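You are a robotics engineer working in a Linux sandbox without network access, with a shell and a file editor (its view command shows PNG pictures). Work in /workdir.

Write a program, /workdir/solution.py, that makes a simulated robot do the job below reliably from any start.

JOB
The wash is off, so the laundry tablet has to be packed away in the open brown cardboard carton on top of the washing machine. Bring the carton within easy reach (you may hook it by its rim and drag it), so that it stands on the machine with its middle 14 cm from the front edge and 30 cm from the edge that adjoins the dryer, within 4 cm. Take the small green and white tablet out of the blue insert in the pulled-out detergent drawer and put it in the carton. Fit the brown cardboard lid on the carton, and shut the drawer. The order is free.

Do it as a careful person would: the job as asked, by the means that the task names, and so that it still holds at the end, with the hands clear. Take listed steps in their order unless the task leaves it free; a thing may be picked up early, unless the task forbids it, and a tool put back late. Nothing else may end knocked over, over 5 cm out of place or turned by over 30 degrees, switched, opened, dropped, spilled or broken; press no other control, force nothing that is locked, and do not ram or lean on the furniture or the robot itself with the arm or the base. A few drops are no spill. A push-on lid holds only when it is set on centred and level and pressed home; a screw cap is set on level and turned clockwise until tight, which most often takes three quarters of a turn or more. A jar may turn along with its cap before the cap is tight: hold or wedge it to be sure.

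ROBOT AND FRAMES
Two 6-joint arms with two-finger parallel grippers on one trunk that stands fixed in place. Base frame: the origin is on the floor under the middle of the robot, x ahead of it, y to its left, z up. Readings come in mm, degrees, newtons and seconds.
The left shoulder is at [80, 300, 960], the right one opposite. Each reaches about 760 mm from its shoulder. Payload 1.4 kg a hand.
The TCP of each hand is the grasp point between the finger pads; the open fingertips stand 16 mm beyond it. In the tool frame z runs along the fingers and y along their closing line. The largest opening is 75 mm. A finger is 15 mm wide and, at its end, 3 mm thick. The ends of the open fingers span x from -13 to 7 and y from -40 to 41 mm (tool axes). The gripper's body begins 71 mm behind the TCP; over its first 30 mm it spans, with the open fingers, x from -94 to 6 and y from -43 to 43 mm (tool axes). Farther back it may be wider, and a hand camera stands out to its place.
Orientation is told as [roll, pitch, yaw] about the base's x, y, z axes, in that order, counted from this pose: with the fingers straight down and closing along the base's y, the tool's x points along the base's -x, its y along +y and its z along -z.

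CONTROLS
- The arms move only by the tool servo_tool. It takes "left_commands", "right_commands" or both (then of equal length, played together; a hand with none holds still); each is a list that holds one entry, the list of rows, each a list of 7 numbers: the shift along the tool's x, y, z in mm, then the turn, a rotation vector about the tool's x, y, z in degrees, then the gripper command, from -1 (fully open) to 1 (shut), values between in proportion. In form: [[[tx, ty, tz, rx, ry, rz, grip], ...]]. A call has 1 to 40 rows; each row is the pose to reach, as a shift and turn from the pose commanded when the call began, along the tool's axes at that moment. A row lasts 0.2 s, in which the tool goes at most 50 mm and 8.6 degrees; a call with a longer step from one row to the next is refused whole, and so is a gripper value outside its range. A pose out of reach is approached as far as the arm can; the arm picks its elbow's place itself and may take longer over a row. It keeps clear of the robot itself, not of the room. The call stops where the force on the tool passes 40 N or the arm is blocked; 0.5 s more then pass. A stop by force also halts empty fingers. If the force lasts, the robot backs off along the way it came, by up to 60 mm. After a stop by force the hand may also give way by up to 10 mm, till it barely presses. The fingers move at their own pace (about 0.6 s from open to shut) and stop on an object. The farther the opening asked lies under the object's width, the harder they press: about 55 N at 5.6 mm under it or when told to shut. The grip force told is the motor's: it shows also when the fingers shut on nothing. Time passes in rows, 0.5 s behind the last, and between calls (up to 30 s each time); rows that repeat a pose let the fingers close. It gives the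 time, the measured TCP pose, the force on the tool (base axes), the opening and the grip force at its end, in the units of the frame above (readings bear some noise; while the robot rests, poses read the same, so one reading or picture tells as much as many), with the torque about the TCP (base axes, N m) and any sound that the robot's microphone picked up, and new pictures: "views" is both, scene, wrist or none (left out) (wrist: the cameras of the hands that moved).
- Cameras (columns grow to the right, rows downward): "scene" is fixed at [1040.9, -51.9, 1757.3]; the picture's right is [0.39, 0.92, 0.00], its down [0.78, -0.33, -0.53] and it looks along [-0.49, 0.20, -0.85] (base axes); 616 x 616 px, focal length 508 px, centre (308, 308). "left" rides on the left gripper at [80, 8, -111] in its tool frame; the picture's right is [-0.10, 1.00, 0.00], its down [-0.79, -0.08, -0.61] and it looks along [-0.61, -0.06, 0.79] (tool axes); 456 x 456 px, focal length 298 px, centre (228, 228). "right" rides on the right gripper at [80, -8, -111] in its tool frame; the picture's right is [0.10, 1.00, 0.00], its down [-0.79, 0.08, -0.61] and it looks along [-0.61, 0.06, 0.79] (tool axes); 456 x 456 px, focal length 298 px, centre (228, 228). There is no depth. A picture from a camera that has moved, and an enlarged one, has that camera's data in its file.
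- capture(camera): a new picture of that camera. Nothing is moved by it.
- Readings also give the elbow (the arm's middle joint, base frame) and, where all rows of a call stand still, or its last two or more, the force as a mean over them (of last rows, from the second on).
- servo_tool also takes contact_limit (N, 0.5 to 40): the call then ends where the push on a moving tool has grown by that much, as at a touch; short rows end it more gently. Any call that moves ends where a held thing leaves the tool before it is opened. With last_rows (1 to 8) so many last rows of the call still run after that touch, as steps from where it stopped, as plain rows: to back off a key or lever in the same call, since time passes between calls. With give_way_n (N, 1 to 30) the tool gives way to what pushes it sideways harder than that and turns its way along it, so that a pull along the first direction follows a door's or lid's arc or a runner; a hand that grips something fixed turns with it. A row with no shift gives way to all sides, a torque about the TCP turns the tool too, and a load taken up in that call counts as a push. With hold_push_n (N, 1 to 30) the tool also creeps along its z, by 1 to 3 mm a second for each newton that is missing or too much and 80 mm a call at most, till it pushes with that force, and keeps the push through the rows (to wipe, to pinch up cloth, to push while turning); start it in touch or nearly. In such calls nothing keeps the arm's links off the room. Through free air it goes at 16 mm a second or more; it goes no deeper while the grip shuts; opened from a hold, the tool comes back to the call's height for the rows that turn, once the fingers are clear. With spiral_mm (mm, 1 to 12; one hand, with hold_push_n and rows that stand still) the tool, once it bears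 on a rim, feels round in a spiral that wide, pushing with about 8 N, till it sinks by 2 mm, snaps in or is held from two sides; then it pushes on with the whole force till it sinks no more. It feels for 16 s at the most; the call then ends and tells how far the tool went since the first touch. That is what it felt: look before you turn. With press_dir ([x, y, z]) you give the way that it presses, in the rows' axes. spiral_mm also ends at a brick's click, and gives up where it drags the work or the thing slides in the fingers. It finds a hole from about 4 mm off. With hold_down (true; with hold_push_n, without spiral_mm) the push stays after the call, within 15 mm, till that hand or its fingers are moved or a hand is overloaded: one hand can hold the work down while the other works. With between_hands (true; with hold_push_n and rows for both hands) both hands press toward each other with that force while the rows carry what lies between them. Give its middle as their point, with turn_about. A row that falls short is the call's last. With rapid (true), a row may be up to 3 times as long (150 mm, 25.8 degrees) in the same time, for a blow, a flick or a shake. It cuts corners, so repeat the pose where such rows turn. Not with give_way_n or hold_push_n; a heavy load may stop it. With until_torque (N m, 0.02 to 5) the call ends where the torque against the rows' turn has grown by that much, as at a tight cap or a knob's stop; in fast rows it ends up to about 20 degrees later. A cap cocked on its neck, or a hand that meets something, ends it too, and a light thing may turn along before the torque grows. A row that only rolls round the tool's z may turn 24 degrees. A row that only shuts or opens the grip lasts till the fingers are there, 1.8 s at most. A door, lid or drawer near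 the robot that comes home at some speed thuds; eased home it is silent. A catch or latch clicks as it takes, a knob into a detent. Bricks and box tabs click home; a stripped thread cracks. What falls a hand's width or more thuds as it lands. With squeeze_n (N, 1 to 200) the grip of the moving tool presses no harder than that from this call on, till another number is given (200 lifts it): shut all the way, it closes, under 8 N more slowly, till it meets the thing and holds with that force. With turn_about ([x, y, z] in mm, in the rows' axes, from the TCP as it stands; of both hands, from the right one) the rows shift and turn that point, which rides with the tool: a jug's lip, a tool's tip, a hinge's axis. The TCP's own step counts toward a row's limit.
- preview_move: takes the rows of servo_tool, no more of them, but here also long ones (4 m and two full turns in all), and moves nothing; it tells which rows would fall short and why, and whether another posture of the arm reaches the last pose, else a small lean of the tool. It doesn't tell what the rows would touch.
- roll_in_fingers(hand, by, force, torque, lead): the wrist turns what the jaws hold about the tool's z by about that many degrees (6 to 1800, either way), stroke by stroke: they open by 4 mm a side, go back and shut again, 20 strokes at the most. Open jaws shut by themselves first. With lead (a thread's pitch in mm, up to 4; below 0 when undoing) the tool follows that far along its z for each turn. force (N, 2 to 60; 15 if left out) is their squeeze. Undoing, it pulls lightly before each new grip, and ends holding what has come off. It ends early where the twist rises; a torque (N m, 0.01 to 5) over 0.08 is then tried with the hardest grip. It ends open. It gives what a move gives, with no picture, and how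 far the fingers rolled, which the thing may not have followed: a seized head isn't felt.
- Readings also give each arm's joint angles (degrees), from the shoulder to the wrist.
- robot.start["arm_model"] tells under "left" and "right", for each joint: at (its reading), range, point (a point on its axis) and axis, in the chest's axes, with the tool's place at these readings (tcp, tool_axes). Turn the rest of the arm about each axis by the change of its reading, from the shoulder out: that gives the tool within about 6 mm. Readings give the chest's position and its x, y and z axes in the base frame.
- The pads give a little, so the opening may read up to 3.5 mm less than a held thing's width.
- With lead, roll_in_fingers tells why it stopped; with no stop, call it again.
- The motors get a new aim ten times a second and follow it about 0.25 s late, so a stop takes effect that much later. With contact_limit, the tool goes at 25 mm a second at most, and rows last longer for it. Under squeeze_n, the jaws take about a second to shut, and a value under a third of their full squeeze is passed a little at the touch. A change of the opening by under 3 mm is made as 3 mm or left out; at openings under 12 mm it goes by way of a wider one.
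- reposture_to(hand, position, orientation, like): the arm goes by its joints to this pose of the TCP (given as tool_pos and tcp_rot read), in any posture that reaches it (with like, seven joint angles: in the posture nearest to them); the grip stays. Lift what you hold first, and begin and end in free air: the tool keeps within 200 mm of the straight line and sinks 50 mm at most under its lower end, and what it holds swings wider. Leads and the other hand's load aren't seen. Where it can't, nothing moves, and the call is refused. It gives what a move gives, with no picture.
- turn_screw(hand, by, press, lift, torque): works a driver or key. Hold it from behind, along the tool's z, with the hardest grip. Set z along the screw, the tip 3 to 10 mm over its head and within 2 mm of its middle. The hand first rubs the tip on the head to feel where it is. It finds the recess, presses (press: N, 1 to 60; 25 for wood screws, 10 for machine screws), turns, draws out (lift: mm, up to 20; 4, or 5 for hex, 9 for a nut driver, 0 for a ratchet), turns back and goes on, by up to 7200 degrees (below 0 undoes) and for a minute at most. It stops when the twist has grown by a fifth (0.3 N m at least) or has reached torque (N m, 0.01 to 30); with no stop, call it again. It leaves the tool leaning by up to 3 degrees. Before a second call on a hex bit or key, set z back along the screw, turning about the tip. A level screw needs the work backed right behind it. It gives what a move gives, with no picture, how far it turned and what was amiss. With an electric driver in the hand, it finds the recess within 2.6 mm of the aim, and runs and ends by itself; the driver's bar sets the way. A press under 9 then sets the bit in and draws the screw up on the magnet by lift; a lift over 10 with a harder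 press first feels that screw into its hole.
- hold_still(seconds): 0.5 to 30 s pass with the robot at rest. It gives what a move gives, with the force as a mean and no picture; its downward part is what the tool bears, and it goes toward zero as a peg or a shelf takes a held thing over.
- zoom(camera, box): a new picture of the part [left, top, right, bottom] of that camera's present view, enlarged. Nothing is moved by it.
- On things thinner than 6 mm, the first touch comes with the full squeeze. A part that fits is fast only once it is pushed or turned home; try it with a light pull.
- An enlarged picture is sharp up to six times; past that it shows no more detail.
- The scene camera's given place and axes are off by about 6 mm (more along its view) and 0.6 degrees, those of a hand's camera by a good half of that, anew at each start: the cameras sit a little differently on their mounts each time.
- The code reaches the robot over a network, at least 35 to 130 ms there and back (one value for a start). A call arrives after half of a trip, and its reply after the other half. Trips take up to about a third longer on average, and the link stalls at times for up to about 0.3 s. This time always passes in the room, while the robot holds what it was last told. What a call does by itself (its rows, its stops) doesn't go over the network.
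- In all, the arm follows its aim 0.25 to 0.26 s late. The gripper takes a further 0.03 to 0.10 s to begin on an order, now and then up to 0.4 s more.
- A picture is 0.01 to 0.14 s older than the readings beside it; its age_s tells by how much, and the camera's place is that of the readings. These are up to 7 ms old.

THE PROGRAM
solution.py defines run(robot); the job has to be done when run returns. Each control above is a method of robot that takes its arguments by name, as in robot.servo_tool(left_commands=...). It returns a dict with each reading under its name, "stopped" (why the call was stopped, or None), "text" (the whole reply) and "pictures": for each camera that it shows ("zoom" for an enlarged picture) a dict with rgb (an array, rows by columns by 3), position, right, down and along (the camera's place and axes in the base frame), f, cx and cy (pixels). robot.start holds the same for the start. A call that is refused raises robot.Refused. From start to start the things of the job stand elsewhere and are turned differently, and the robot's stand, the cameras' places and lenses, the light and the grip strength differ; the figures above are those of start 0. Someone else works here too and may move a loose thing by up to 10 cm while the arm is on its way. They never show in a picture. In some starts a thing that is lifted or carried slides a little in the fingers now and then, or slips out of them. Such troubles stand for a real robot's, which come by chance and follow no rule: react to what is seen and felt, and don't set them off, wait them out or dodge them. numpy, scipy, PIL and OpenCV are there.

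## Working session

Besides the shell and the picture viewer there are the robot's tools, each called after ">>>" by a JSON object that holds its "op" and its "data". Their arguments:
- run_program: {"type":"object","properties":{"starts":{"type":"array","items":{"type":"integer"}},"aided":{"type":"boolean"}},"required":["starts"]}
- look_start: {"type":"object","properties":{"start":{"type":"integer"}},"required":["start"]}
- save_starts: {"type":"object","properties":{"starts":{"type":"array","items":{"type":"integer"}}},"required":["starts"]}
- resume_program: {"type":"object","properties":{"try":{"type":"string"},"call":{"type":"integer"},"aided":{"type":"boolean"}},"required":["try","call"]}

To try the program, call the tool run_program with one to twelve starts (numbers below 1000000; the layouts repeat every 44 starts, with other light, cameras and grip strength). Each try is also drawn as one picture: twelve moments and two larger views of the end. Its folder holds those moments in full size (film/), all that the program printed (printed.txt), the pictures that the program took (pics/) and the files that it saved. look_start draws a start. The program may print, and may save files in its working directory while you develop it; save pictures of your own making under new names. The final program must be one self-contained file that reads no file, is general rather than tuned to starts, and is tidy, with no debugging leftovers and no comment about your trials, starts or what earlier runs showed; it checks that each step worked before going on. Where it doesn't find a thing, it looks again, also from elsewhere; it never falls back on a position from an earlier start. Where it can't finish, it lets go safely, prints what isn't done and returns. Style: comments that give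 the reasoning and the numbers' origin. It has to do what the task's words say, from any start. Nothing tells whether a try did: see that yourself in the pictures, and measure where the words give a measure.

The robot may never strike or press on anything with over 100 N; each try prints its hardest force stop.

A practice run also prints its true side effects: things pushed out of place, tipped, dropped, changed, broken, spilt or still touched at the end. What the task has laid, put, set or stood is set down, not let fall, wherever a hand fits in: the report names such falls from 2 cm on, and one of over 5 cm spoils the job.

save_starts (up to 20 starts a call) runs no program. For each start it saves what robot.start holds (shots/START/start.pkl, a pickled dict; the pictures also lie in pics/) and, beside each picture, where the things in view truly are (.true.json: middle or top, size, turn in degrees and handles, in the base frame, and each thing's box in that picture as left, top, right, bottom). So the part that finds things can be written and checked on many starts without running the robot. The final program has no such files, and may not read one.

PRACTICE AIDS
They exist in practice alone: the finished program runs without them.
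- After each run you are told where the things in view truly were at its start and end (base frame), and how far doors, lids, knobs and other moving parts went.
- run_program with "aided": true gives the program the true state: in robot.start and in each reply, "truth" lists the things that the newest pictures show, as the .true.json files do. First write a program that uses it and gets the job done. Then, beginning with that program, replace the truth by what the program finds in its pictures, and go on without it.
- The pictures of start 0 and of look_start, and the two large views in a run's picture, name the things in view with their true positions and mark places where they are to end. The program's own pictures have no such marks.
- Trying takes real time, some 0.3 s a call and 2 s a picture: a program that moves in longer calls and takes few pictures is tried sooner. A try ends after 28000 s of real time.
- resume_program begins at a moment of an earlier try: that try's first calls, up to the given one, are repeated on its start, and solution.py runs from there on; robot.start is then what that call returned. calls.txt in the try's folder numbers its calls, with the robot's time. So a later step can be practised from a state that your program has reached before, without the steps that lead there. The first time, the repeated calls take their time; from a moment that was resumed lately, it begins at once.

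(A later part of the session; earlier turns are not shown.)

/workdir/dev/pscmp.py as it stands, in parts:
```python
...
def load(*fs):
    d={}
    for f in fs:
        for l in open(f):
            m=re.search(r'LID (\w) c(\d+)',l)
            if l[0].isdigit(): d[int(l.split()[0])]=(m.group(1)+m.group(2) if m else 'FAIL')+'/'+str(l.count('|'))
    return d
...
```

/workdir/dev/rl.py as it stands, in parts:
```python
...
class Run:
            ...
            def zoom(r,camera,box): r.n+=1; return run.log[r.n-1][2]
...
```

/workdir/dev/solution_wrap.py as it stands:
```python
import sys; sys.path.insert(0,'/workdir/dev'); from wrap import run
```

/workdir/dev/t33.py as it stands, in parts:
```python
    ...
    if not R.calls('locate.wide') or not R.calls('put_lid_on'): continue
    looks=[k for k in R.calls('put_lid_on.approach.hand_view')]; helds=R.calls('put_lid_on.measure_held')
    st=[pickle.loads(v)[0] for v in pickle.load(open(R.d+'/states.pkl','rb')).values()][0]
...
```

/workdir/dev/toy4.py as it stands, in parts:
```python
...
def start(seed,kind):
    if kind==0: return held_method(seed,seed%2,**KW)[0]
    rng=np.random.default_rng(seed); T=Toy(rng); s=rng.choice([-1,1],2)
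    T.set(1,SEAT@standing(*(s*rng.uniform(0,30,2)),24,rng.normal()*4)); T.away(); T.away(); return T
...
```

View /workdir/runs/047_start276/film.png

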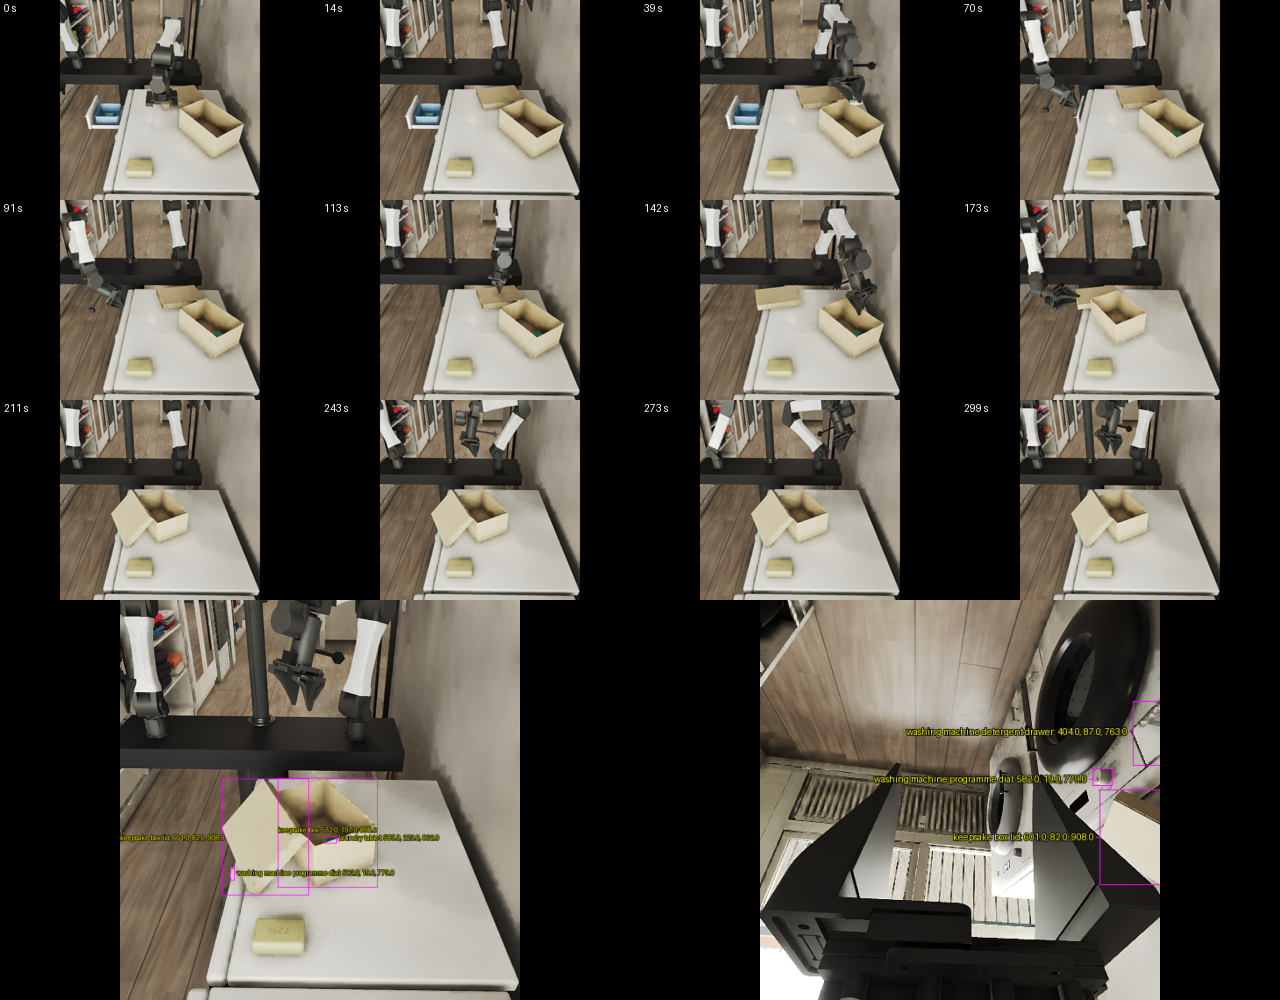

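```bash
cd /workdir; cp dev/solution_wrap.py solution.py
```

```text
(no output)
```

>>> {"op": "run_program", "data": {"starts": [276], "aided": true}}

```text
start 276: the program ran to its end; ended at 258 s after 185 calls; force stops 0; side effects: none; picture: runs/048_start276/film.png
truly, at the start (base frame, mm): keepsake box middle [640.0, 379.0, 898.0], turned -146.0 degrees; washing machine top top [590.0, 260.0, 850.0], turned -90.0 degrees; laundry tablet middle [404.0, -58.0, 754.0], turned -90.0 degrees; keepsake box lid middle [384.0, 288.0, 862.0], turned 104.0 degrees; washing machine detergent drawer middle [404.0, -83.0, 763.0], slid to 170.0 (shut 0.0, open 170.0); washing machine programme dial middle [582.0, 19.0, 779.0], turned to 0.0 degrees (shut 0.0, open 300.0); detergent insert middle [404.0, -58.0, 766.0], turned 0.0 degrees; laundry soap bar middle [810.0, 134.0, 864.0], turned -90.0 degrees; washing machine door middle [588.0, 11.0, 510.0], turned to 0.0 degrees (shut 0.0, open 125.0)
truly, at the end (base frame, mm): keepsake box middle [593.0, 182.0, 898.0], turned -144.0 degrees; keepsake box lid middle [595.0, 182.0, 936.0], turned 36.0 degrees; washing machine detergent drawer middle [404.0, 87.0, 763.0], slid to -0.0 (shut 0.0, open 170.0)
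truly, parts that move: washing machine detergent drawer slides from 0 (shut) to 170 (open) mm: 170 at the start, -0 to 170 on the way, -0 at the end; washing machine programme dial turns from 0 (shut) to 300 (open) degrees: 0 at the start, 0 to 0 on the way, 0 at the end; washing machine door turns from 0 (shut) to 125 (open) degrees: 0 at the start, 0 to 0 on the way, 0 at the end
pack12 shut41 slide79 drag97 put117 nudge153 press170 end185 <Done.>
```

```bash
cd /workdir; cat > solution.py <<'EOF'
import cv2, numpy as np
def run(robot):
    s=robot.start
    print(s['time_s'],s['right_tool_pos'],s['right_tcp_rot'],s['right_wrist_force'],s['right_finger_gap'],s['right_joint angles'],s.get('stopped'))
    print([l for l in s['text'].split('\n') if not l.startswith(('left_','right_','chest','time_s'))])
    r=robot.zoom(camera='scene',box=[60,190,380,510])
    cv2.imwrite('probe.png',np.asarray(r['pictures']['zoom']['rgb'],np.uint8)[...,::-1])
    print([(t['name'],t['centre'],t.get('yaw'),t.get('tilt')) for t in r['truth'] if 'keeps' in t['name']])
EOF
cp solution.py dev/probe.py; grep "put_lid_on" runs/048_start276/trace.txt | tail -16 | sed 's/put_lid_on.//' | cut -c1-230
```

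```text
135 take.glide.play r x9 t182.3 [418.5, -7.7, 937.2] [77.0, 1.5, -15.7] F[2.3, 0.2, -3.9] gap 24.4 20.0   lid ([390.0, 85.0, 919.0], 104.0, 11)
136 take.settle.glide.play r x2 t183.5 [423.1, -5.9, 947.0] [77.9, 0.4, -15.7] F[2.8, 1.6, -4.4] gap 24.4 19.6   lid ([395.0, 87.0, 929.0], 104.0, 11)
137 measure_held.close_view 
138 hold_lid_over_carton.travel.play r x22 t188.9 [468.3, 120.0, 1004.8] [95.9, -7.8, -85.7] F[-1.7, -2.8, 1.1] gap 24.4 19.8   lid ([548.0, 173.0, 1008.0], 34.0, 13)
139 hold_lid_over_carton.reach.glide.play r x2 t189.9 [468.4, 123.0, 998.8] [97.2, -5.6, -86.4] F[-0.3, -2.2, 1.4] gap 24.4 20.2   lid ([549.0, 175.0, 1006.0], 34.0, 12)
140 hold_lid_over_carton.measure_held.close_view 
141 hold_lid_over_carton.measure.close_view 
142 lay_lid.reach.glide.play r x3 t191.5 [464.5, 126.2, 975.0] [97.5, -5.9, -86.0] F[-2.5, -2.5, 2.3] gap 24.4 19.8   lid ([545.0, 178.0, 982.0], 34.0, 13)
143 lay_lid.lower.glide.play r x6 t193.3 [463.6, 127.2, 951.9] [98.2, -5.5, -86.0] F[-2.1, -4.1, 2.1] gap 24.4 19.6   lid ([544.0, 179.0, 961.0], 34.0, 13)
144 lay_lid.lower.glide.play r x1 t194.1 [463.5, 127.3, 950.0] [98.5, -5.1, -86.0] F[-2.3, -3.3, 2.4] gap 24.4 19.3   lid ([544.0, 179.0, 960.0], 34.0, 13)
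145 lay_lid.reach.glide.play r x1 t194.9 [463.2, 127.0, 945.3] [99.9, -4.8, -86.1] F[-1.7, -4.0, 4.0] gap 24.4 20.3   lid ([543.0, 178.0, 958.0], 34.0, 14)
146 lay_lid.reach.glide.play r x3 t196.1 [470.4, 118.5, 944.1] [100.1, -4.4, -84.1] F[1.4, 4.1, -3.4] gap 24.4 19.8   lid ([545.0, 176.0, 957.0], 37.0, 14)
147 lay_lid.reach.settle.glide.play r x1 t196.9 [474.5, 109.6, 946.8] [99.8, -4.5, -85.4] F[1.4, 3.5, -3.2] gap 24.4 19.4   carton ([582.0, 183.0, 898.0], -146.0, 0) tablet ([587.0, 207.0, 862.0], -142.0, 0) lid ([550.0, 166.0, 95
148 lay_lid.lower.glide.play r x10 t199.6 [483.9, 100.7, 934.3] [94.5, 5.4, -84.8] F[-1.4, 0.2, 0.7] gap 24.4 19.2   carton ([586.0, 177.0, 898.0], -145.0, 0) tablet ([591.0, 202.0, 862.0], -141.0, 0) lid ([560.0, 157.0, 947.0], 3
149 grip.play r x1 t200.6 [485.6, 97.2, 931.5] [94.0, 4.9, -85.7] F[0.7, 2.5, -2.6] gap 75.0 0.0   lid ([560.0, 157.0, 945.0], 35.0, 8)
150 glide.play r x7 t202.6 [448.1, 65.7, 921.4] [93.3, 4.4, -86.4] F[2.0, 2.4, -1.1] gap 75.0 0.0  
```

>>> {"op": "resume_program", "data": {"try": "047_start276", "call": 153, "aided": true}}

```text
start 276: the program ran to its end; ended at 202 s after 1 calls; force stops 0; side effects: none; picture: runs/049_start276/film.png
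truly, at the start (base frame, mm): keepsake box middle [640.0, 379.0, 898.0], turned -146.0 degrees; washing machine top top [590.0, 260.0, 850.0], turned -90.0 degrees; laundry tablet middle [404.0, -58.0, 754.0], turned -90.0 degrees; keepsake box lid middle [384.0, 288.0, 862.0], turned 104.0 degrees; washing machine detergent drawer middle [404.0, -83.0, 763.0], slid to 170.0 (shut 0.0, open 170.0); washing machine programme dial middle [582.0, 19.0, 779.0], turned to 0.0 degrees (shut 0.0, open 300.0); detergent insert middle [404.0, -58.0, 766.0], turned 0.0 degrees; laundry soap bar middle [810.0, 134.0, 864.0], turned -90.0 degrees; washing machine door middle [588.0, 11.0, 510.0], turned to 0.0 degrees (shut 0.0, open 125.0)
truly, at the end (base frame, mm): keepsake box middle [574.0, 195.0, 898.0], turned -149.0 degrees; laundry tablet middle [586.0, 223.0, 862.0], turned -147.0 degrees; keepsake box lid middle [548.0, 181.0, 945.0], turned 31.0 degrees; washing machine detergent drawer middle [404.0, 87.0, 763.0], slid to -0.0 (shut 0.0, open 170.0); washing machine programme dial middle [582.0, 19.0, 779.0], turned to 0.0 degrees (shut 0.0, open 300.0); laundry soap bar middle [810.0, 134.0, 864.0], turned -90.0 degrees
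truly, parts that move: washing machine detergent drawer slides from 0 (shut) to 170 (open) mm: 170 at the start, -0 to 170 on the way, -0 at the end; washing machine programme dial turns from 0 (shut) to 300 (open) degrees: 0 at the start, 0 to 0 on the way, 0 at the end; washing machine door turns from 0 (shut) to 125 (open) degrees: 0 at the start, 0 to 0 on the way, 0 at the end
202.2 [465.1, 131.7, 932.4] [99.7, 9.3, -84.8] [0.2, -0.9, -0.3] 74.8 [57.0, 59.7, 0.0, 102.6, -88.1, 142.3, 86.9] None
["right joints allow a turn about the tool's z of: [30.0, -200.0]"]
[('keepsake box', [574.0, 195.0, 898.0], -149.0, 0), ('keepsake box lid', [548.0, 181.0, 945.0], 31.0, 8)]
```

```bash
cd /workdir; cp runs/049_start276/probe.png dev/p153.png; python3 - <<'EOF'
import pickle
s=pickle.load(open('/workdir/shots/0/start.pkl','rb'))
for h in ('left','right'):
    m=s['arm_model'][h]; js=m['joints'] if 'joints' in m else m
    print(h,[(j['range']) for j in js])
EOF
```

```text
Traceback (most recent call last):
  File "<stdin>", line 5, in <module>
TypeError: string indices must be integers, not 'str'
```

>>> {"op": "resume_program", "data": {"try": "047_start276", "call": 154, "aided": true}}

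```text
start 276: the program ran to its end; ended at 203 s after 1 calls; force stops 0; side effects: none; picture: runs/050_start276/film.png
truly, at the start (base frame, mm): keepsake box middle [640.0, 379.0, 898.0], turned -146.0 degrees; washing machine top top [590.0, 260.0, 850.0], turned -90.0 degrees; laundry tablet middle [404.0, -58.0, 754.0], turned -90.0 degrees; keepsake box lid middle [384.0, 288.0, 862.0], turned 104.0 degrees; washing machine detergent drawer middle [404.0, -83.0, 763.0], slid to 170.0 (shut 0.0, open 170.0); washing machine programme dial middle [582.0, 19.0, 779.0], turned to 0.0 degrees (shut 0.0, open 300.0); detergent insert middle [404.0, -58.0, 766.0], turned 0.0 degrees; laundry soap bar middle [810.0, 134.0, 864.0], turned -90.0 degrees; washing machine door middle [588.0, 11.0, 510.0], turned to 0.0 degrees (shut 0.0, open 125.0)
truly, at the end (base frame, mm): keepsake box middle [574.0, 195.0, 898.0], turned -149.0 degrees; laundry tablet middle [586.0, 223.0, 862.0], turned -147.0 degrees; keepsake box lid middle [548.0, 181.0, 945.0], turned 31.0 degrees; washing machine detergent drawer middle [404.0, 87.0, 763.0], slid to -0.0 (shut 0.0, open 170.0); washing machine programme dial middle [582.0, 19.0, 779.0], turned to 0.0 degrees (shut 0.0, open 300.0); laundry soap bar middle [810.0, 134.0, 864.0], turned -90.0 degrees
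truly, parts that move: washing machine detergent drawer slides from 0 (shut) to 170 (open) mm: 170 at the start, -0 to 170 on the way, -0 at the end; washing machine programme dial turns from 0 (shut) to 300 (open) degrees: 0 at the start, 0 to 0 on the way, 0 at the end; washing machine door turns from 0 (shut) to 125 (open) degrees: 0 at the start, 0 to 0 on the way, 0 at the end
203.1 [463.9, 133.6, 930.7] [99.7, 8.5, -83.6] [1.0, 0.6, 0.6] 74.8 [56.9, 59.7, 0.0, 103.1, -88.1, 140.9, 86.7] None
['right hand out of reach, approached as far as the arm can: row 1 (row 1: joint 4 at its end (1 is at the shoulder); short by 13.0 mm and 0.0 degrees)', "right joints allow a turn about the tool's z of: [30.0, -200.0]"]
[('keepsake box', [574.0, 195.0, 898.0], -149.0, 0), ('keepsake box lid', [548.0, 181.0, 945.0], 31.0, 8)]
```

```bash
cd /workdir; cp dev/solution_wrap.py solution.py; python3 - <<'EOF'
import pickle
s=pickle.load(open('/workdir/shots/0/start.pkl','rb'))
import re
for h in ('left','right'): print(h,re.findall(r"'range': (\[.*?\])",str(s['arm_model'][h])))
EOF
grep -H "out of reach" runs/04[0-8]_*/trace.txt | sed -E 's/runs\/([0-9]+)_start([0-9]+)\/trace.txt:([0-9]+) ([a-z_.]+) .*\(row ([0-9]+): (.{0,85}).*/\1_\2:\3 \4 row\5 \6/' | sed 's/(1 is at the shoulder)//; s/.glide.play//' | cut -c1-170 | head -40
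```

```text
left ['[[-148.0, 173.0]']
right ['[[-148.0, 173.0]']
040_206:179 put_lid_on.take.grip.play row1 the arm can't take that pose from this posture; short by 0.0 mm and 6.0 degrees)"] li
041_205:165 put_lid_on.lay_lid row7 joint 4 at its end ; short by 6.0 mm and 1.0 degrees)'] lid ([4
042_227:32 drag_carton.visit.grip.play row1 the arm can't take that pose from this posture; short by 0.0 mm and 3.0 degrees)"]
042_229:157 put_lid_on.take.grip.play row1 the arm can't take that pose from this posture; short by 0.0 mm and 3.0 degrees)", 's
042_235:179 stand_back.travel.play row2 the arm would meet the robot's body; short by 10.0 mm and 4.0 degrees)", 'stops so fa
042_235:215 stand_back.travel.play row5 the arm would meet the other arm; short by 19.0 mm and 4.0 degrees)', 'stops so far: 
042_236:171 put_lid_on row7 joint 4 at its end ; short by 8.0 mm and 0.0 degrees)'] lid ([5
043_240:184 put_lid_on row6 joint 4 at its end ; short by 7.0 mm and 0.0 degrees)']
043_244:93 pack_tablet.take.reach.settle row1 joint 6 at its end ; short by 4.0 mm and 1.0 degrees)']
043_244:247 put_lid_on.grip.play row1 the arm can't take that pose from this posture; short by 0.0 mm and 3.0 degrees)"] li
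043_246:144 drag_carton.visit.grip.play row1 the arm can't take that pose from this posture; short by 0.0 mm and 3.0 degrees)"] ca
044_293:167 put_lid_on row4 joint 4 at its end ; short by 8.0 mm and 1.0 degrees)']
```

```bash
cd /workdir; wc -l src/*.py; cat src/20_arm.py src/40_motion.py
```

```text
   160 src/10_head.py
   137 src/20_arm.py
   395 src/30_vision.py
   216 src/40_motion.py
   450 src/50_scene.py
   432 src/60_plan.py
   549 src/70_job.py
  2339 total
# ---------------------------------------------------------------- the arm's model

# Link lengths and offsets, read off robot.start["arm_model"].
UPPER_ARM, FOREARM, FOREARM_BEND, WRIST_LINK = 264.0, 252.2, 13.8, 74.2
HAND_LENGTH, FINGER_OFFSET, SHOULDER_OFFSET = 166.0, 44.6, 20.0
TIP = 16.0                                  # the fingertips stand this far beyond the TCP
WIDEST = 75.0
HAND_CAMERA = shift(80, 0, -111) @ turn("y", -38) @ turn("z", 90)       # in the tool's frame
# Joints as used here: swing, shoulder, elbow, wrist pitch, wrist yaw, roll; left-turning for
# both arms.  The elbow stays bent and the wrist yaw short of its singular ends.
JOINT_LOW = np.array([-140.0, -80.0, 32.0, -88.0, -76.0, -118.0])
JOINT_HIGH = np.array([140.0, 118.0, 170.0, 88.0, 76.0, 118.0])


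def arm_base(hand):
    return np.array([60.0, 300.0 if hand == "left" else -300.0, 960.0])


def bearing(hand, point):
    away = point - arm_base(hand)
    return np.degrees(np.arctan2(away[..., 1], away[..., 0]))


def arm_frames(hand, joints):
    """Frames at the elbow, the wrist's pitch axis, its yaw axis and the TCP."""
    swing, shoulder, elbow, pitch, yaw, roll = np.moveaxis(joints, -1, 0)
    at_elbow = (moved(arm_base(hand)) @ turn("z", swing) @ shift(SHOULDER_OFFSET)
                @ turn("y", shoulder) @ shift(z=UPPER_ARM))
    at_pitch = at_elbow @ turn("y", elbow - FOREARM_BEND) @ shift(z=FOREARM)
    at_yaw = at_pitch @ turn("y", pitch + FOREARM_BEND) @ shift(z=WRIST_LINK)
    tool = at_yaw @ turn("x", -yaw) @ turn("z", roll) @ shift(FINGER_OFFSET, 0, HAND_LENGTH)
    return at_elbow, at_pitch, at_yaw, tool


def arm_joints(hand, tool):
    """The joints for a tool pose (elbow up); out of reach, those of the stretched arm toward it."""
    wrist = placed(tool, [[-FINGER_OFFSET, 0, -HAND_LENGTH]])[..., 0, :] - arm_base(hand)
    swing = np.degrees(np.arctan2(wrist[..., 1], wrist[..., 0]))
    local = turn("z", -swing) @ tool
    yaw = np.degrees(np.arcsin(np.clip(local[..., 1, 2], -1, 1)))
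    slope = np.arctan2(local[..., 0, 2], local[..., 2, 2]) % (2 * np.pi)
    out = norm(wrist[..., :2]) - SHOULDER_OFFSET - WRIST_LINK * np.sin(slope)
    up = wrist[..., 2] - WRIST_LINK * np.cos(slope)
    bend = np.arccos(np.clip((out ** 2 + up ** 2 - UPPER_ARM ** 2 - FOREARM ** 2)
                             / (2 * UPPER_ARM * FOREARM), -1, 0.99))
    shoulder = np.degrees(np.arctan2(out, up) - np.arctan2(FOREARM * np.sin(bend),
                                                           UPPER_ARM + FOREARM * np.cos(bend)))
    elbow, slope = np.degrees(bend) + FOREARM_BEND, np.degrees(slope)
    roll = yaw_of(turn("x", yaw) @ turn("y", -slope) @ local)
    return np.stack([swing, shoulder, elbow, slope - shoulder - elbow, yaw, roll], -1)


def joint_slack(joints):
    """Degrees to the nearest limit; 2 mm count as one at the arm's full stretch, and at the wrist's
    nearest place to the swing axis, where the real arm would flip to another posture."""
    _, shoulder, elbow, pitch, *_ = np.radians(np.moveaxis(joints, -1, 0))
    bend = elbow - np.radians(FOREARM_BEND)
    reach_left = (UPPER_ARM + FOREARM) * (1 - np.cos(bend / 2)) - 6
    wrist_out = (UPPER_ARM * np.sin(shoulder) + FOREARM * np.sin(shoulder + bend)
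                 + WRIST_LINK * np.sin(shoulder + elbow + pitch)) - 50
    to_limits = np.minimum(joints - JOINT_LOW, JOINT_HIGH - joints).min(-1)
    return np.minimum(to_limits, np.minimum(reach_left, wrist_out) / 2)


# The hand as balls (x, y, z, radius) in the tool's frame, sized from enlarged pictures.  A finger
# is a flat plate inside and a wedge outside; its y counts from the inner face.
FINGER_BALLS = np.array([[3, 2, 13, 3], [-4, 2, 13, 3], [2, 3, 4, 5], [-8, 3, 4, 5], [1, 5, -8, 6], [-14, 5, -8, 6],
                         [-1, 7, -22, 8], [-22, 6, -22, 7], [-3, 10, -36, 10], [-31, 7, -37, 9],
                         [-4, 13, -52, 12], [-30, 10, -52, 11], [-55, 8, -53, 10], [-82, 7, -56, 10]], float)
BODY_BALLS = np.array([[x, y, -78, 17] for x in (-10, -44, -78) for y in (-27, 27)]
                      + [[-45, 0, z, 32] for z in (-105, -140, -175)]
                      + [[10, 0, -122, 10], [35, 0, -122, 10], [58, 0, -122, 10], [84, 0, -122, 19]], float)
FINGER_CORNERS = np.array([[-6, 0, 15.5], [7, 0, 15.5], [7, 2.3, 15.5], [-6, 2.3, 15.5],
                           [-47, 0, -45], [8, 0, -45], [8, 15, -45], [-47, 15, -45]])
FINGERS = range(2 * len(FINGER_BALLS))      # where these lie among an arm's balls
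FINGER_ENDS = [i + k * len(FINGER_BALLS) for k in (0, 1) for i in range(8)]
LIMBS = (slice(0, -7), slice(-7, -3), slice(-3, None))      # hand, forearm and upper arm


def hand_balls(gap):
    finger = FINGER_BALLS + [0, gap / 2, 0, 0]
    return np.vstack([finger, finger * [1, -1, 1, 1], BODY_BALLS])


def arm_balls(hand, joints, gap):
    """Centres and radii of the balls that fill the hand and the arm."""
    at_elbow, at_pitch, at_yaw, tool = arm_frames(hand, joints)
    parts = [(tool, hand_balls(gap)),
             (at_yaw, np.array([[-62, 0, -5, 44.0]])),
             (at_pitch, np.array([[0, 0, 0, 46], [0, 0, -65, 36], [0, 0, -125, 38], [0, 0, -185, 42.0]])),
             (at_elbow, np.array([[0, 0, 0, 58], [0, 0, -70, 40], [0, 0, -140, 38.0]]))]
    return (np.concatenate([placed(frame, balls[:, :3]) for frame, balls in parts], -2),
            np.concatenate([balls[:, 3] for _, balls in parts]))


# ---------------------------------------------------------------- obstacles

def block(low, high, frame=np.eye(4)):
    """An obstacle: the pose of a box's middle and its size."""
    low, high = np.array(low, float), np.array(high, float)
    return frame @ moved((low + high) / 2), high - low


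def hollow(pose, size, wall):
    """The four walls and the floor of an open box."""
    x, y, z = size / 2
    return [block(low, high, pose) for low, high in (
        ((-x, -y, -z), (wall - x, y, z)), ((x - wall, -y, -z), (x, y, z)),
        ((-x, -y, -z), (x, wall - y, z)), ((-x, y - wall, -z), (x, y, z)),
        ((-x, -y, -z), (x, y, wall - z)))]


def distance_to(blocks, points):
    """Distance of points (..., n, 3) from the nearest block, negative inside."""
    flat = np.ascontiguousarray(np.insert(np.float32(points).reshape(-1, 3), 3, 1, 1).T)
    nearest = np.full(flat.shape[1], np.inf, np.float32)
    for pose, size in blocks:
        over = np.abs(np.float32(inverse(pose)[:3]) @ flat) - np.float32(size[:, None] / 2)
        distance = np.sqrt((np.maximum(over, 0) ** 2).sum(0)) + np.minimum(over.max(0), 0)
        nearest = np.minimum(nearest, distance)
    return nearest.reshape(points.shape[:-1])


def hand_room(tools, blocks, gap, skip=()):
    """The least distance of the hand alone from the blocks."""
    balls = np.delete(hand_balls(gap), list(skip), 0)
    return (distance_to(blocks, placed(tools, balls[:, :3])) - balls[:, 3]).min(-1)


def footprint_gap(pose_a, size_a, pose_b, size_b):
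    """The widest gap along any side's normal between two upright boxes, negative if they overlap."""
    gaps = []
    for one, size, other, other_size in ((pose_a, size_a, pose_b, size_b), (pose_b, size_b, pose_a, size_a)):
        seen = inverse(one) @ other
        reach = np.abs(seen[..., :2, :3]) @ (other_size / 2)
        gaps.append((np.abs(seen[..., :2, 3]) - reach - size[:2] / 2).max(-1))
    return np.maximum(*gaps)
# ---------------------------------------------------------------- moving

def tight(margin, roomy):
    """The cost of a margin: 0 from roomy on, 10 at none, infinite below."""
    return np.where(margin >= 0, 10 * np.maximum(1 - margin / roomy, 0) ** 2, np.inf)


class Link:
    """The robot, and its latest readings."""

    def __init__(self, robot):
        self.robot, self.readings = robot, robot.start

    def call(self, name, **arguments):
        try:
            reply = getattr(self.robot, name)(**arguments)
        except self.robot.Refused as refusal:
            raise Setback(f"{name} was refused: {refusal}")
        if "left_tool_pos" in reply:
            self.readings = reply
        return reply


class Arm:
    """One arm.  Rows count from the commanded pose, which isn't read back, so it is kept here."""

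    def __init__(self, link, hand):
        self.link, self.hand = link, hand
        self.aim, self.gap = self.pose, min(self.opening, WIDEST)
        self.load = np.zeros((0, 4))        # balls in the tool's frame that fill what is carried
        self.trail = [self.aim]             # the poses commanded since the hand was last in free air
        self.shunned = np.zeros((0, 6))     # joints at which something went wrong

    @property
    def pose(self):
        roll, pitch, yaw = self.link.readings[self.hand + "_tcp_rot"]
        return (moved(self.link.readings[self.hand + "_tool_pos"])
                @ turn("z", yaw) @ turn("y", pitch) @ turn("x", roll) @ DOWN)

    @property
    def opening(self):
        return self.link.readings[self.hand + "_finger_gap"]

    @property
    def force(self):
        return np.array(self.link.readings[self.hand + "_wrist_force"])

    @property
    def holding(self):
        return self.gap == 0 and self.opening > 1.3         # a 3 mm card reads about 2 between the pads

    def shun(self, pose):
        """Later plans keep away from this posture if they can."""
        self.shunned = np.vstack([self.shunned, arm_joints(self.hand, pose)])

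    def failure(self, reason, kind=Setback):
        """A setback to be raised, for which the present posture is to blame."""
        self.shun(self.pose)
        return kind(reason)

    def balls(self):
        return arm_balls(self.hand, arm_joints(self.hand, self.pose), self.opening)

    def hull(self):
        """The arm as blocks, for the other one to keep clear of; the robot won't let that within 50 mm."""
        swing = turn("z", arm_joints(self.hand, self.pose)[0])
        centres, radii = self.balls()
        low, high = (placed(inverse(swing), centres) + side * (radii[:, None] + 50) for side in (-1, 1))
        return [block(low[limb].min(0), high[limb].max(0), swing) for limb in LIMBS]

    def play(self, poses, **options):
        """Runs through the poses, one a row, and gives the last reply."""
        # A row beyond the arm's stretch would end the call, so it is drawn in.
        poses = arm_frames(self.hand, arm_joints(self.hand, np.array(poses)))[3]
        for first in range(0, len(poses), 40):
            part = poses[first:first + 40]
            steps = inverse(self.aim) @ part
            rows = np.column_stack([steps[:, :3, 3], Rotation.from_matrix(steps[:, :3, :3]).as_rotvec(degrees=True),
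                                    np.full(len(part), 1 - 2 * self.gap / WIDEST)])
            reply = self.link.call("servo_tool", **{self.hand + "_commands": [rows.tolist()]}, **options)
            fell_short = "out of reach" in reply["text"] and norm(part[-1, :3, 3] - self.pose[:3, 3]) > 35
            if reply["stopped"] or fell_short:
                self.aim = self.pose
                raise self.failure(reply["stopped"] or "the hand fell short", Stopped)
            self.aim = part[-1]
            self.trail += list(part)
        return reply

    def glide(self, *goals, pace=10.0):
        """Goes straight from pose to pose, by pace mm a row at most."""
        poses = [self.aim]
        for goal in goals:
            start, step = poses[-1], step_between(poses[-1], goal)
            count = int(max(norm(step[:3]) / pace, norm(step[3:]) / min(pace / 4, 7))) + 1
            poses += [nudged(start, step * (i + 1) / count) for i in range(count)]
        return self.play(poses[1:])

    def offset(self, goal):
        """The command for a goal near by: it keeps the present lead of the command over the tool."""
        return nudged(goal, step_between(self.pose, self.aim))

    def settle(self, goal, within=2.5, at_worst=13.0):
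        """Takes out what the soft joints left over; far out and loaded they sag by up to 25 mm."""
        for _ in range(3):
            miss = step_between(self.pose, goal)
            if norm(miss[:3]) < within and norm(miss[3:]) < within / 2:
                return
            aim = nudged(self.aim, 0.85 * miss)
            lead = aim[:3, 3] - goal[:3, 3]
            self.glide(moved(lead * (32 / max(norm(lead), 32) - 1)) @ aim)
        if norm(goal[:3, 3] - self.pose[:3, 3]) > at_worst:
            raise self.failure("something holds the hand back")

    def reach(self, *goals, **limits):
        """Goes slowly through poses near by and settles on the last."""
        self.glide(*(self.offset(goal) for goal in goals), pace=8)
        self.settle(goals[-1], **limits)

    def lower(self, goal):
        """Goes down to a pose where it may touch.  A light touch bends the wrist but doesn't hold it
        up; so if that stays short, it is by the joints' friction, which is made up for."""
        self.glide(self.offset(goal), pace=5)
        for _ in range(3):
            short = ((self.pose - goal) @ [0, 0, -HAND_LENGTH, 1])[2]
            if short < 4:
                break
            self.glide(shift(z=-min(short, 12)) @ self.aim, pace=5)

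    def grip(self, gap, **options):
        self.gap = gap
        return self.play([self.aim], **options)

    def clearance(self, joints, blocks, gap, skip=()):
        """The least distance of the arm from the blocks."""
        centres, radii = arm_balls(self.hand, joints, gap)
        radii[list(skip)] = -1000
        return (distance_to(blocks, centres) - radii).min(-1)

    def laden_clearances(self, joints, blocks):
        """The distance from each block, with the fingers as they are and with what they carry."""
        centres, radii = arm_balls(self.hand, joints, self.gap)
        centres = np.concatenate([centres, placed(arm_frames(self.hand, joints)[3], self.load[:, :3])], -2)
        radii = np.append(radii, self.load[:, 3])
        return np.stack([(distance_to([one], centres) - radii).min(-1) for one in blocks], -1)

    def rate(self, paths, blocks, gap, spare, slack=0.0, skip=()):
        """A cost for each path (..., poses, 4, 4): 0 if it is roomy, infinite if it can't be run.

        It needs spare mm to all blocks and slack degrees to all joint limits.
        """
        joints = arm_joints(self.hand, paths)
        free = joint_slack(joints).min(-1) - slack
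        able = (free > 0) & (np.abs(np.diff(joints, axis=-2)).max((-2, -1), initial=0) < 70)
        cost = np.where(able, tight(free, 20), np.inf)
        for failed in self.shunned:
            cost += 20 * (np.abs(joints - failed).max(-1) < 10).any(-1)
        if blocks and able.any():
            cost[able] += tight(self.clearance(joints[able], blocks, gap, skip).min(-1) - spare, 15)
        return cost

    def routes(self, start, goal):
        """Ways from joints to joints, the likeliest first: straight up and over, swung over, at random."""
        heights = np.array([0, 40, 80, 130])
        raised = arm_joints(self.hand, shift(z=heights) @ arm_frames(self.hand, np.array([[start], [goal]]))[3])
        for a, b in sorted(itertools.product(range(len(heights)), repeat=2), key=sum):
            yield np.array([start, raised[0, a], raised[1, b], goal])
        lift = np.array([0, -1.0, 0, 0, 0, 0])
        for a, b in sorted(itertools.product((0, 10, 18, 30, 45), repeat=2), key=sum):
            yield np.array([start, start + a * lift, goal + b * lift, goal])
        rng = np.random.default_rng(0)
        for width in np.linspace(5, 35, 400):
            yield np.array([start, *(end + width * (lift + 0.7 * rng.normal(size=6)) for end in (start, goal)), goal])

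    def clear_route(self, goal, blocks):
        """A route with 35 mm to spare, for sag and error, or else the roomiest.  A block that is nearer
        than that at the start or the goal only has to be left behind steadily."""
        ends = arm_joints(self.hand, np.array([self.aim, goal]))
        spare = self.laden_clearances(ends, blocks)
        low, high = np.minimum(JOINT_LOW, ends.min(0)), np.maximum(JOINT_HIGH, ends.max(0))
        best, most = None, 5.0
        for tried, route in enumerate(self.routes(*ends)):
            route = np.clip(route, low, high)
            joints = np.concatenate([np.linspace(a, b, int(np.abs(b - a).max() / 1.5) + 2)
                                     for a, b in zip(route, route[1:])])
            if joint_slack(joints).min() < min(joint_slack(ends).min(), 0) - 1:
                continue
            tips = arm_frames(self.hand, joints)[3][:, :3, 3]
            way = np.cumsum(np.append(0, norm(np.diff(tips, axis=0))))[:, None]
            due = np.minimum(spare[0] + 0.1 * way, spare[1] + 0.1 * (way[-1] - way)) - 4
            clear = self.laden_clearances(joints, blocks)
            room = clear.min(initial=np.inf, where=clear < due)
            if room > most:
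                best, most = route, room
            if most >= max(35 - tried / 5, 18):
                break
        if best is None:
            raise Setback(f"the {self.hand} arm has no clear way")
        return best

    def travel(self, goal, blocks, pace=36.0):
        """Goes to a pose through free air."""
        route = self.clear_route(goal, blocks)
        rows = []
        for a, b in zip(route, route[1:]):
            count = 1
            while np.abs(b - a).max() > 0.01:
                leg = arm_frames(self.hand, np.linspace(a, b, count + 1))[3]
                steps = np.array([step_between(p, q) for p, q in zip(leg, leg[1:])])
                if norm(steps[:, :3]).max() < pace and norm(steps[:, 3:]).max() < pace / 4.5:
                    rows += [*leg[1:], leg[-1]]             # the repeated row keeps the corner
                    break
                count += 1
        try:
            self.play(rows or [goal])
        finally:
            self.trail = [self.aim]
```

```bash
cd /workdir; grep -n "def " src/60_plan.py src/70_job.py; cat dev/ed.py
```

```text
src/60_plan.py:19:def cheapest(arm, paths, cost):
src/60_plan.py:26:def cheapest_few(cost, most=None):
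src/60_plan.py:31:def best_of(plans):
src/60_plan.py:35:def backed(tools, back, up):
src/60_plan.py:39:def tip_at(spots, axes, inset=0.0):
src/60_plan.py:44:def off_axis(tools, point):
src/60_plan.py:50:def wall_grasps():
src/60_plan.py:61:def lid_grasps():
src/60_plan.py:76:def lid_fittings(out, tilt=10):
src/60_plan.py:92:def fitting_sides(carton, lids):
src/60_plan.py:102:    def __init__(self, scene, arms):
src/60_plan.py:106:    def on_machine(self, x, y, height, yaw):
src/60_plan.py:111:    def rest(self, arm):
src/60_plan.py:129:    def slide(self, way):
src/60_plan.py:161:    def drag(self, way):
src/60_plan.py:171:    def peek(self, point):
src/60_plan.py:186:    def pick_tablet(self, arm, tablet):
src/60_plan.py:206:    def put_tablet(self, arm, carton, gap, margin=0.0):
src/60_plan.py:225:    def relay_tablet(self, pick, gap, other):
src/60_plan.py:242:    def packing_way(self, pickers, relay=None):
src/60_plan.py:263:    def clearing_way(self):
src/60_plan.py:279:    def push_drawer(self):
src/60_plan.py:299:    def lid_picks(self, arm, lids, margin):
src/60_plan.py:319:    def nudge(self, carton, lid, out, length):
src/60_plan.py:340:    def seating_way(self, sides):
src/60_plan.py:354:    def lay_lid(self, arm, grasp, out, carton):
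src/60_plan.py:371:    def yielding_way(self, lid):
src/60_plan.py:384:    def lid_plans(self):
src/70_job.py:11:def within_reach(plan, what):
src/70_job.py:20:    def __init__(self, robot):
src/70_job.py:32:    def next_step(self):
src/70_job.py:41:    def as_far_as_can(self, action, way, plan_for):
src/70_job.py:49:    def carton_step(self, way):
src/70_job.py:52:    def lid_step(self, way):
src/70_job.py:55:    def packing_step(self):
src/70_job.py:74:    def tablet_step(self, picks):
src/70_job.py:84:    def relay_step(self, plan, width, play):
src/70_job.py:95:    def covering_step(self):
src/70_job.py:98:        def carton_way(to, lid):
src/70_job.py:101:        def lid_way(to, carton):
src/70_job.py:121:    def closing_step(self):
src/70_job.py:139:    def seating_step(self):
src/70_job.py:156:    def stand_back(self):
src/70_job.py:167:    def get_bearings(self):
src/70_job.py:183:    def approach(self, plan, gap, thing):
src/70_job.py:194:    def visit(self, plan, gap, thing, leave):
src/70_job.py:204:    def take(self, arm, poses, width, squeeze, blocks, across=None, check=None):
src/70_job.py:236:    def end_errand(self, done=True):
src/70_job.py:252:    def right_lid(self, arm, on, across):
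src/70_job.py:273:    def seek_tablet(self):
src/70_job.py:292:    def drag_carton(self, plan, way):
src/70_job.py:309:    def pressing(self, plan, force):
src/70_job.py:324:    def slide_lid(self, plan, way):
src/70_job.py:341:    def nudge_lid(self, plan, side):
src/70_job.py:360:    def press_lid(self, plan):
src/70_job.py:364:    def pack_tablet(self, plan, width, play, relay=None):
src/70_job.py:384:    def approach_tablet(self, plan, gap):
src/70_job.py:404:    def hold_tablet_over_carton(self, arm, gap):
src/70_job.py:418:    def shut_drawer(self, plan):
src/70_job.py:443:    def put_lid_on(self, pick, grasp, out):
src/70_job.py:460:    def lay_lid(self, arm, lids, held):
src/70_job.py:476:    def hold_lid_over_carton(self, arm, grasp, out, held):
src/70_job.py:508:    def advance(self):
src/70_job.py:524:    def work(self):
src/70_job.py:539:    def report(self):
src/70_job.py:548:def run(robot):
def sub(f,a,b,n=1):
    f='/workdir/'+f; s=open(f).read(); assert s.count(a)>=1,(f,a); open(f,'w').write(s.replace(a,b,n))
def between(f,a,b,new):
    f='/workdir/'+f; s=open(f).read(); i=s.index(a); j=s.index(b,i) if b else len(s); open(f,'w').write(s[:i]+new+s[j:])
H,A,V,M,S,P,J=('src/'+n+'.py' for n in '10_head 20_arm 30_vision 40_motion 50_scene 60_plan 70_job'.split())
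```

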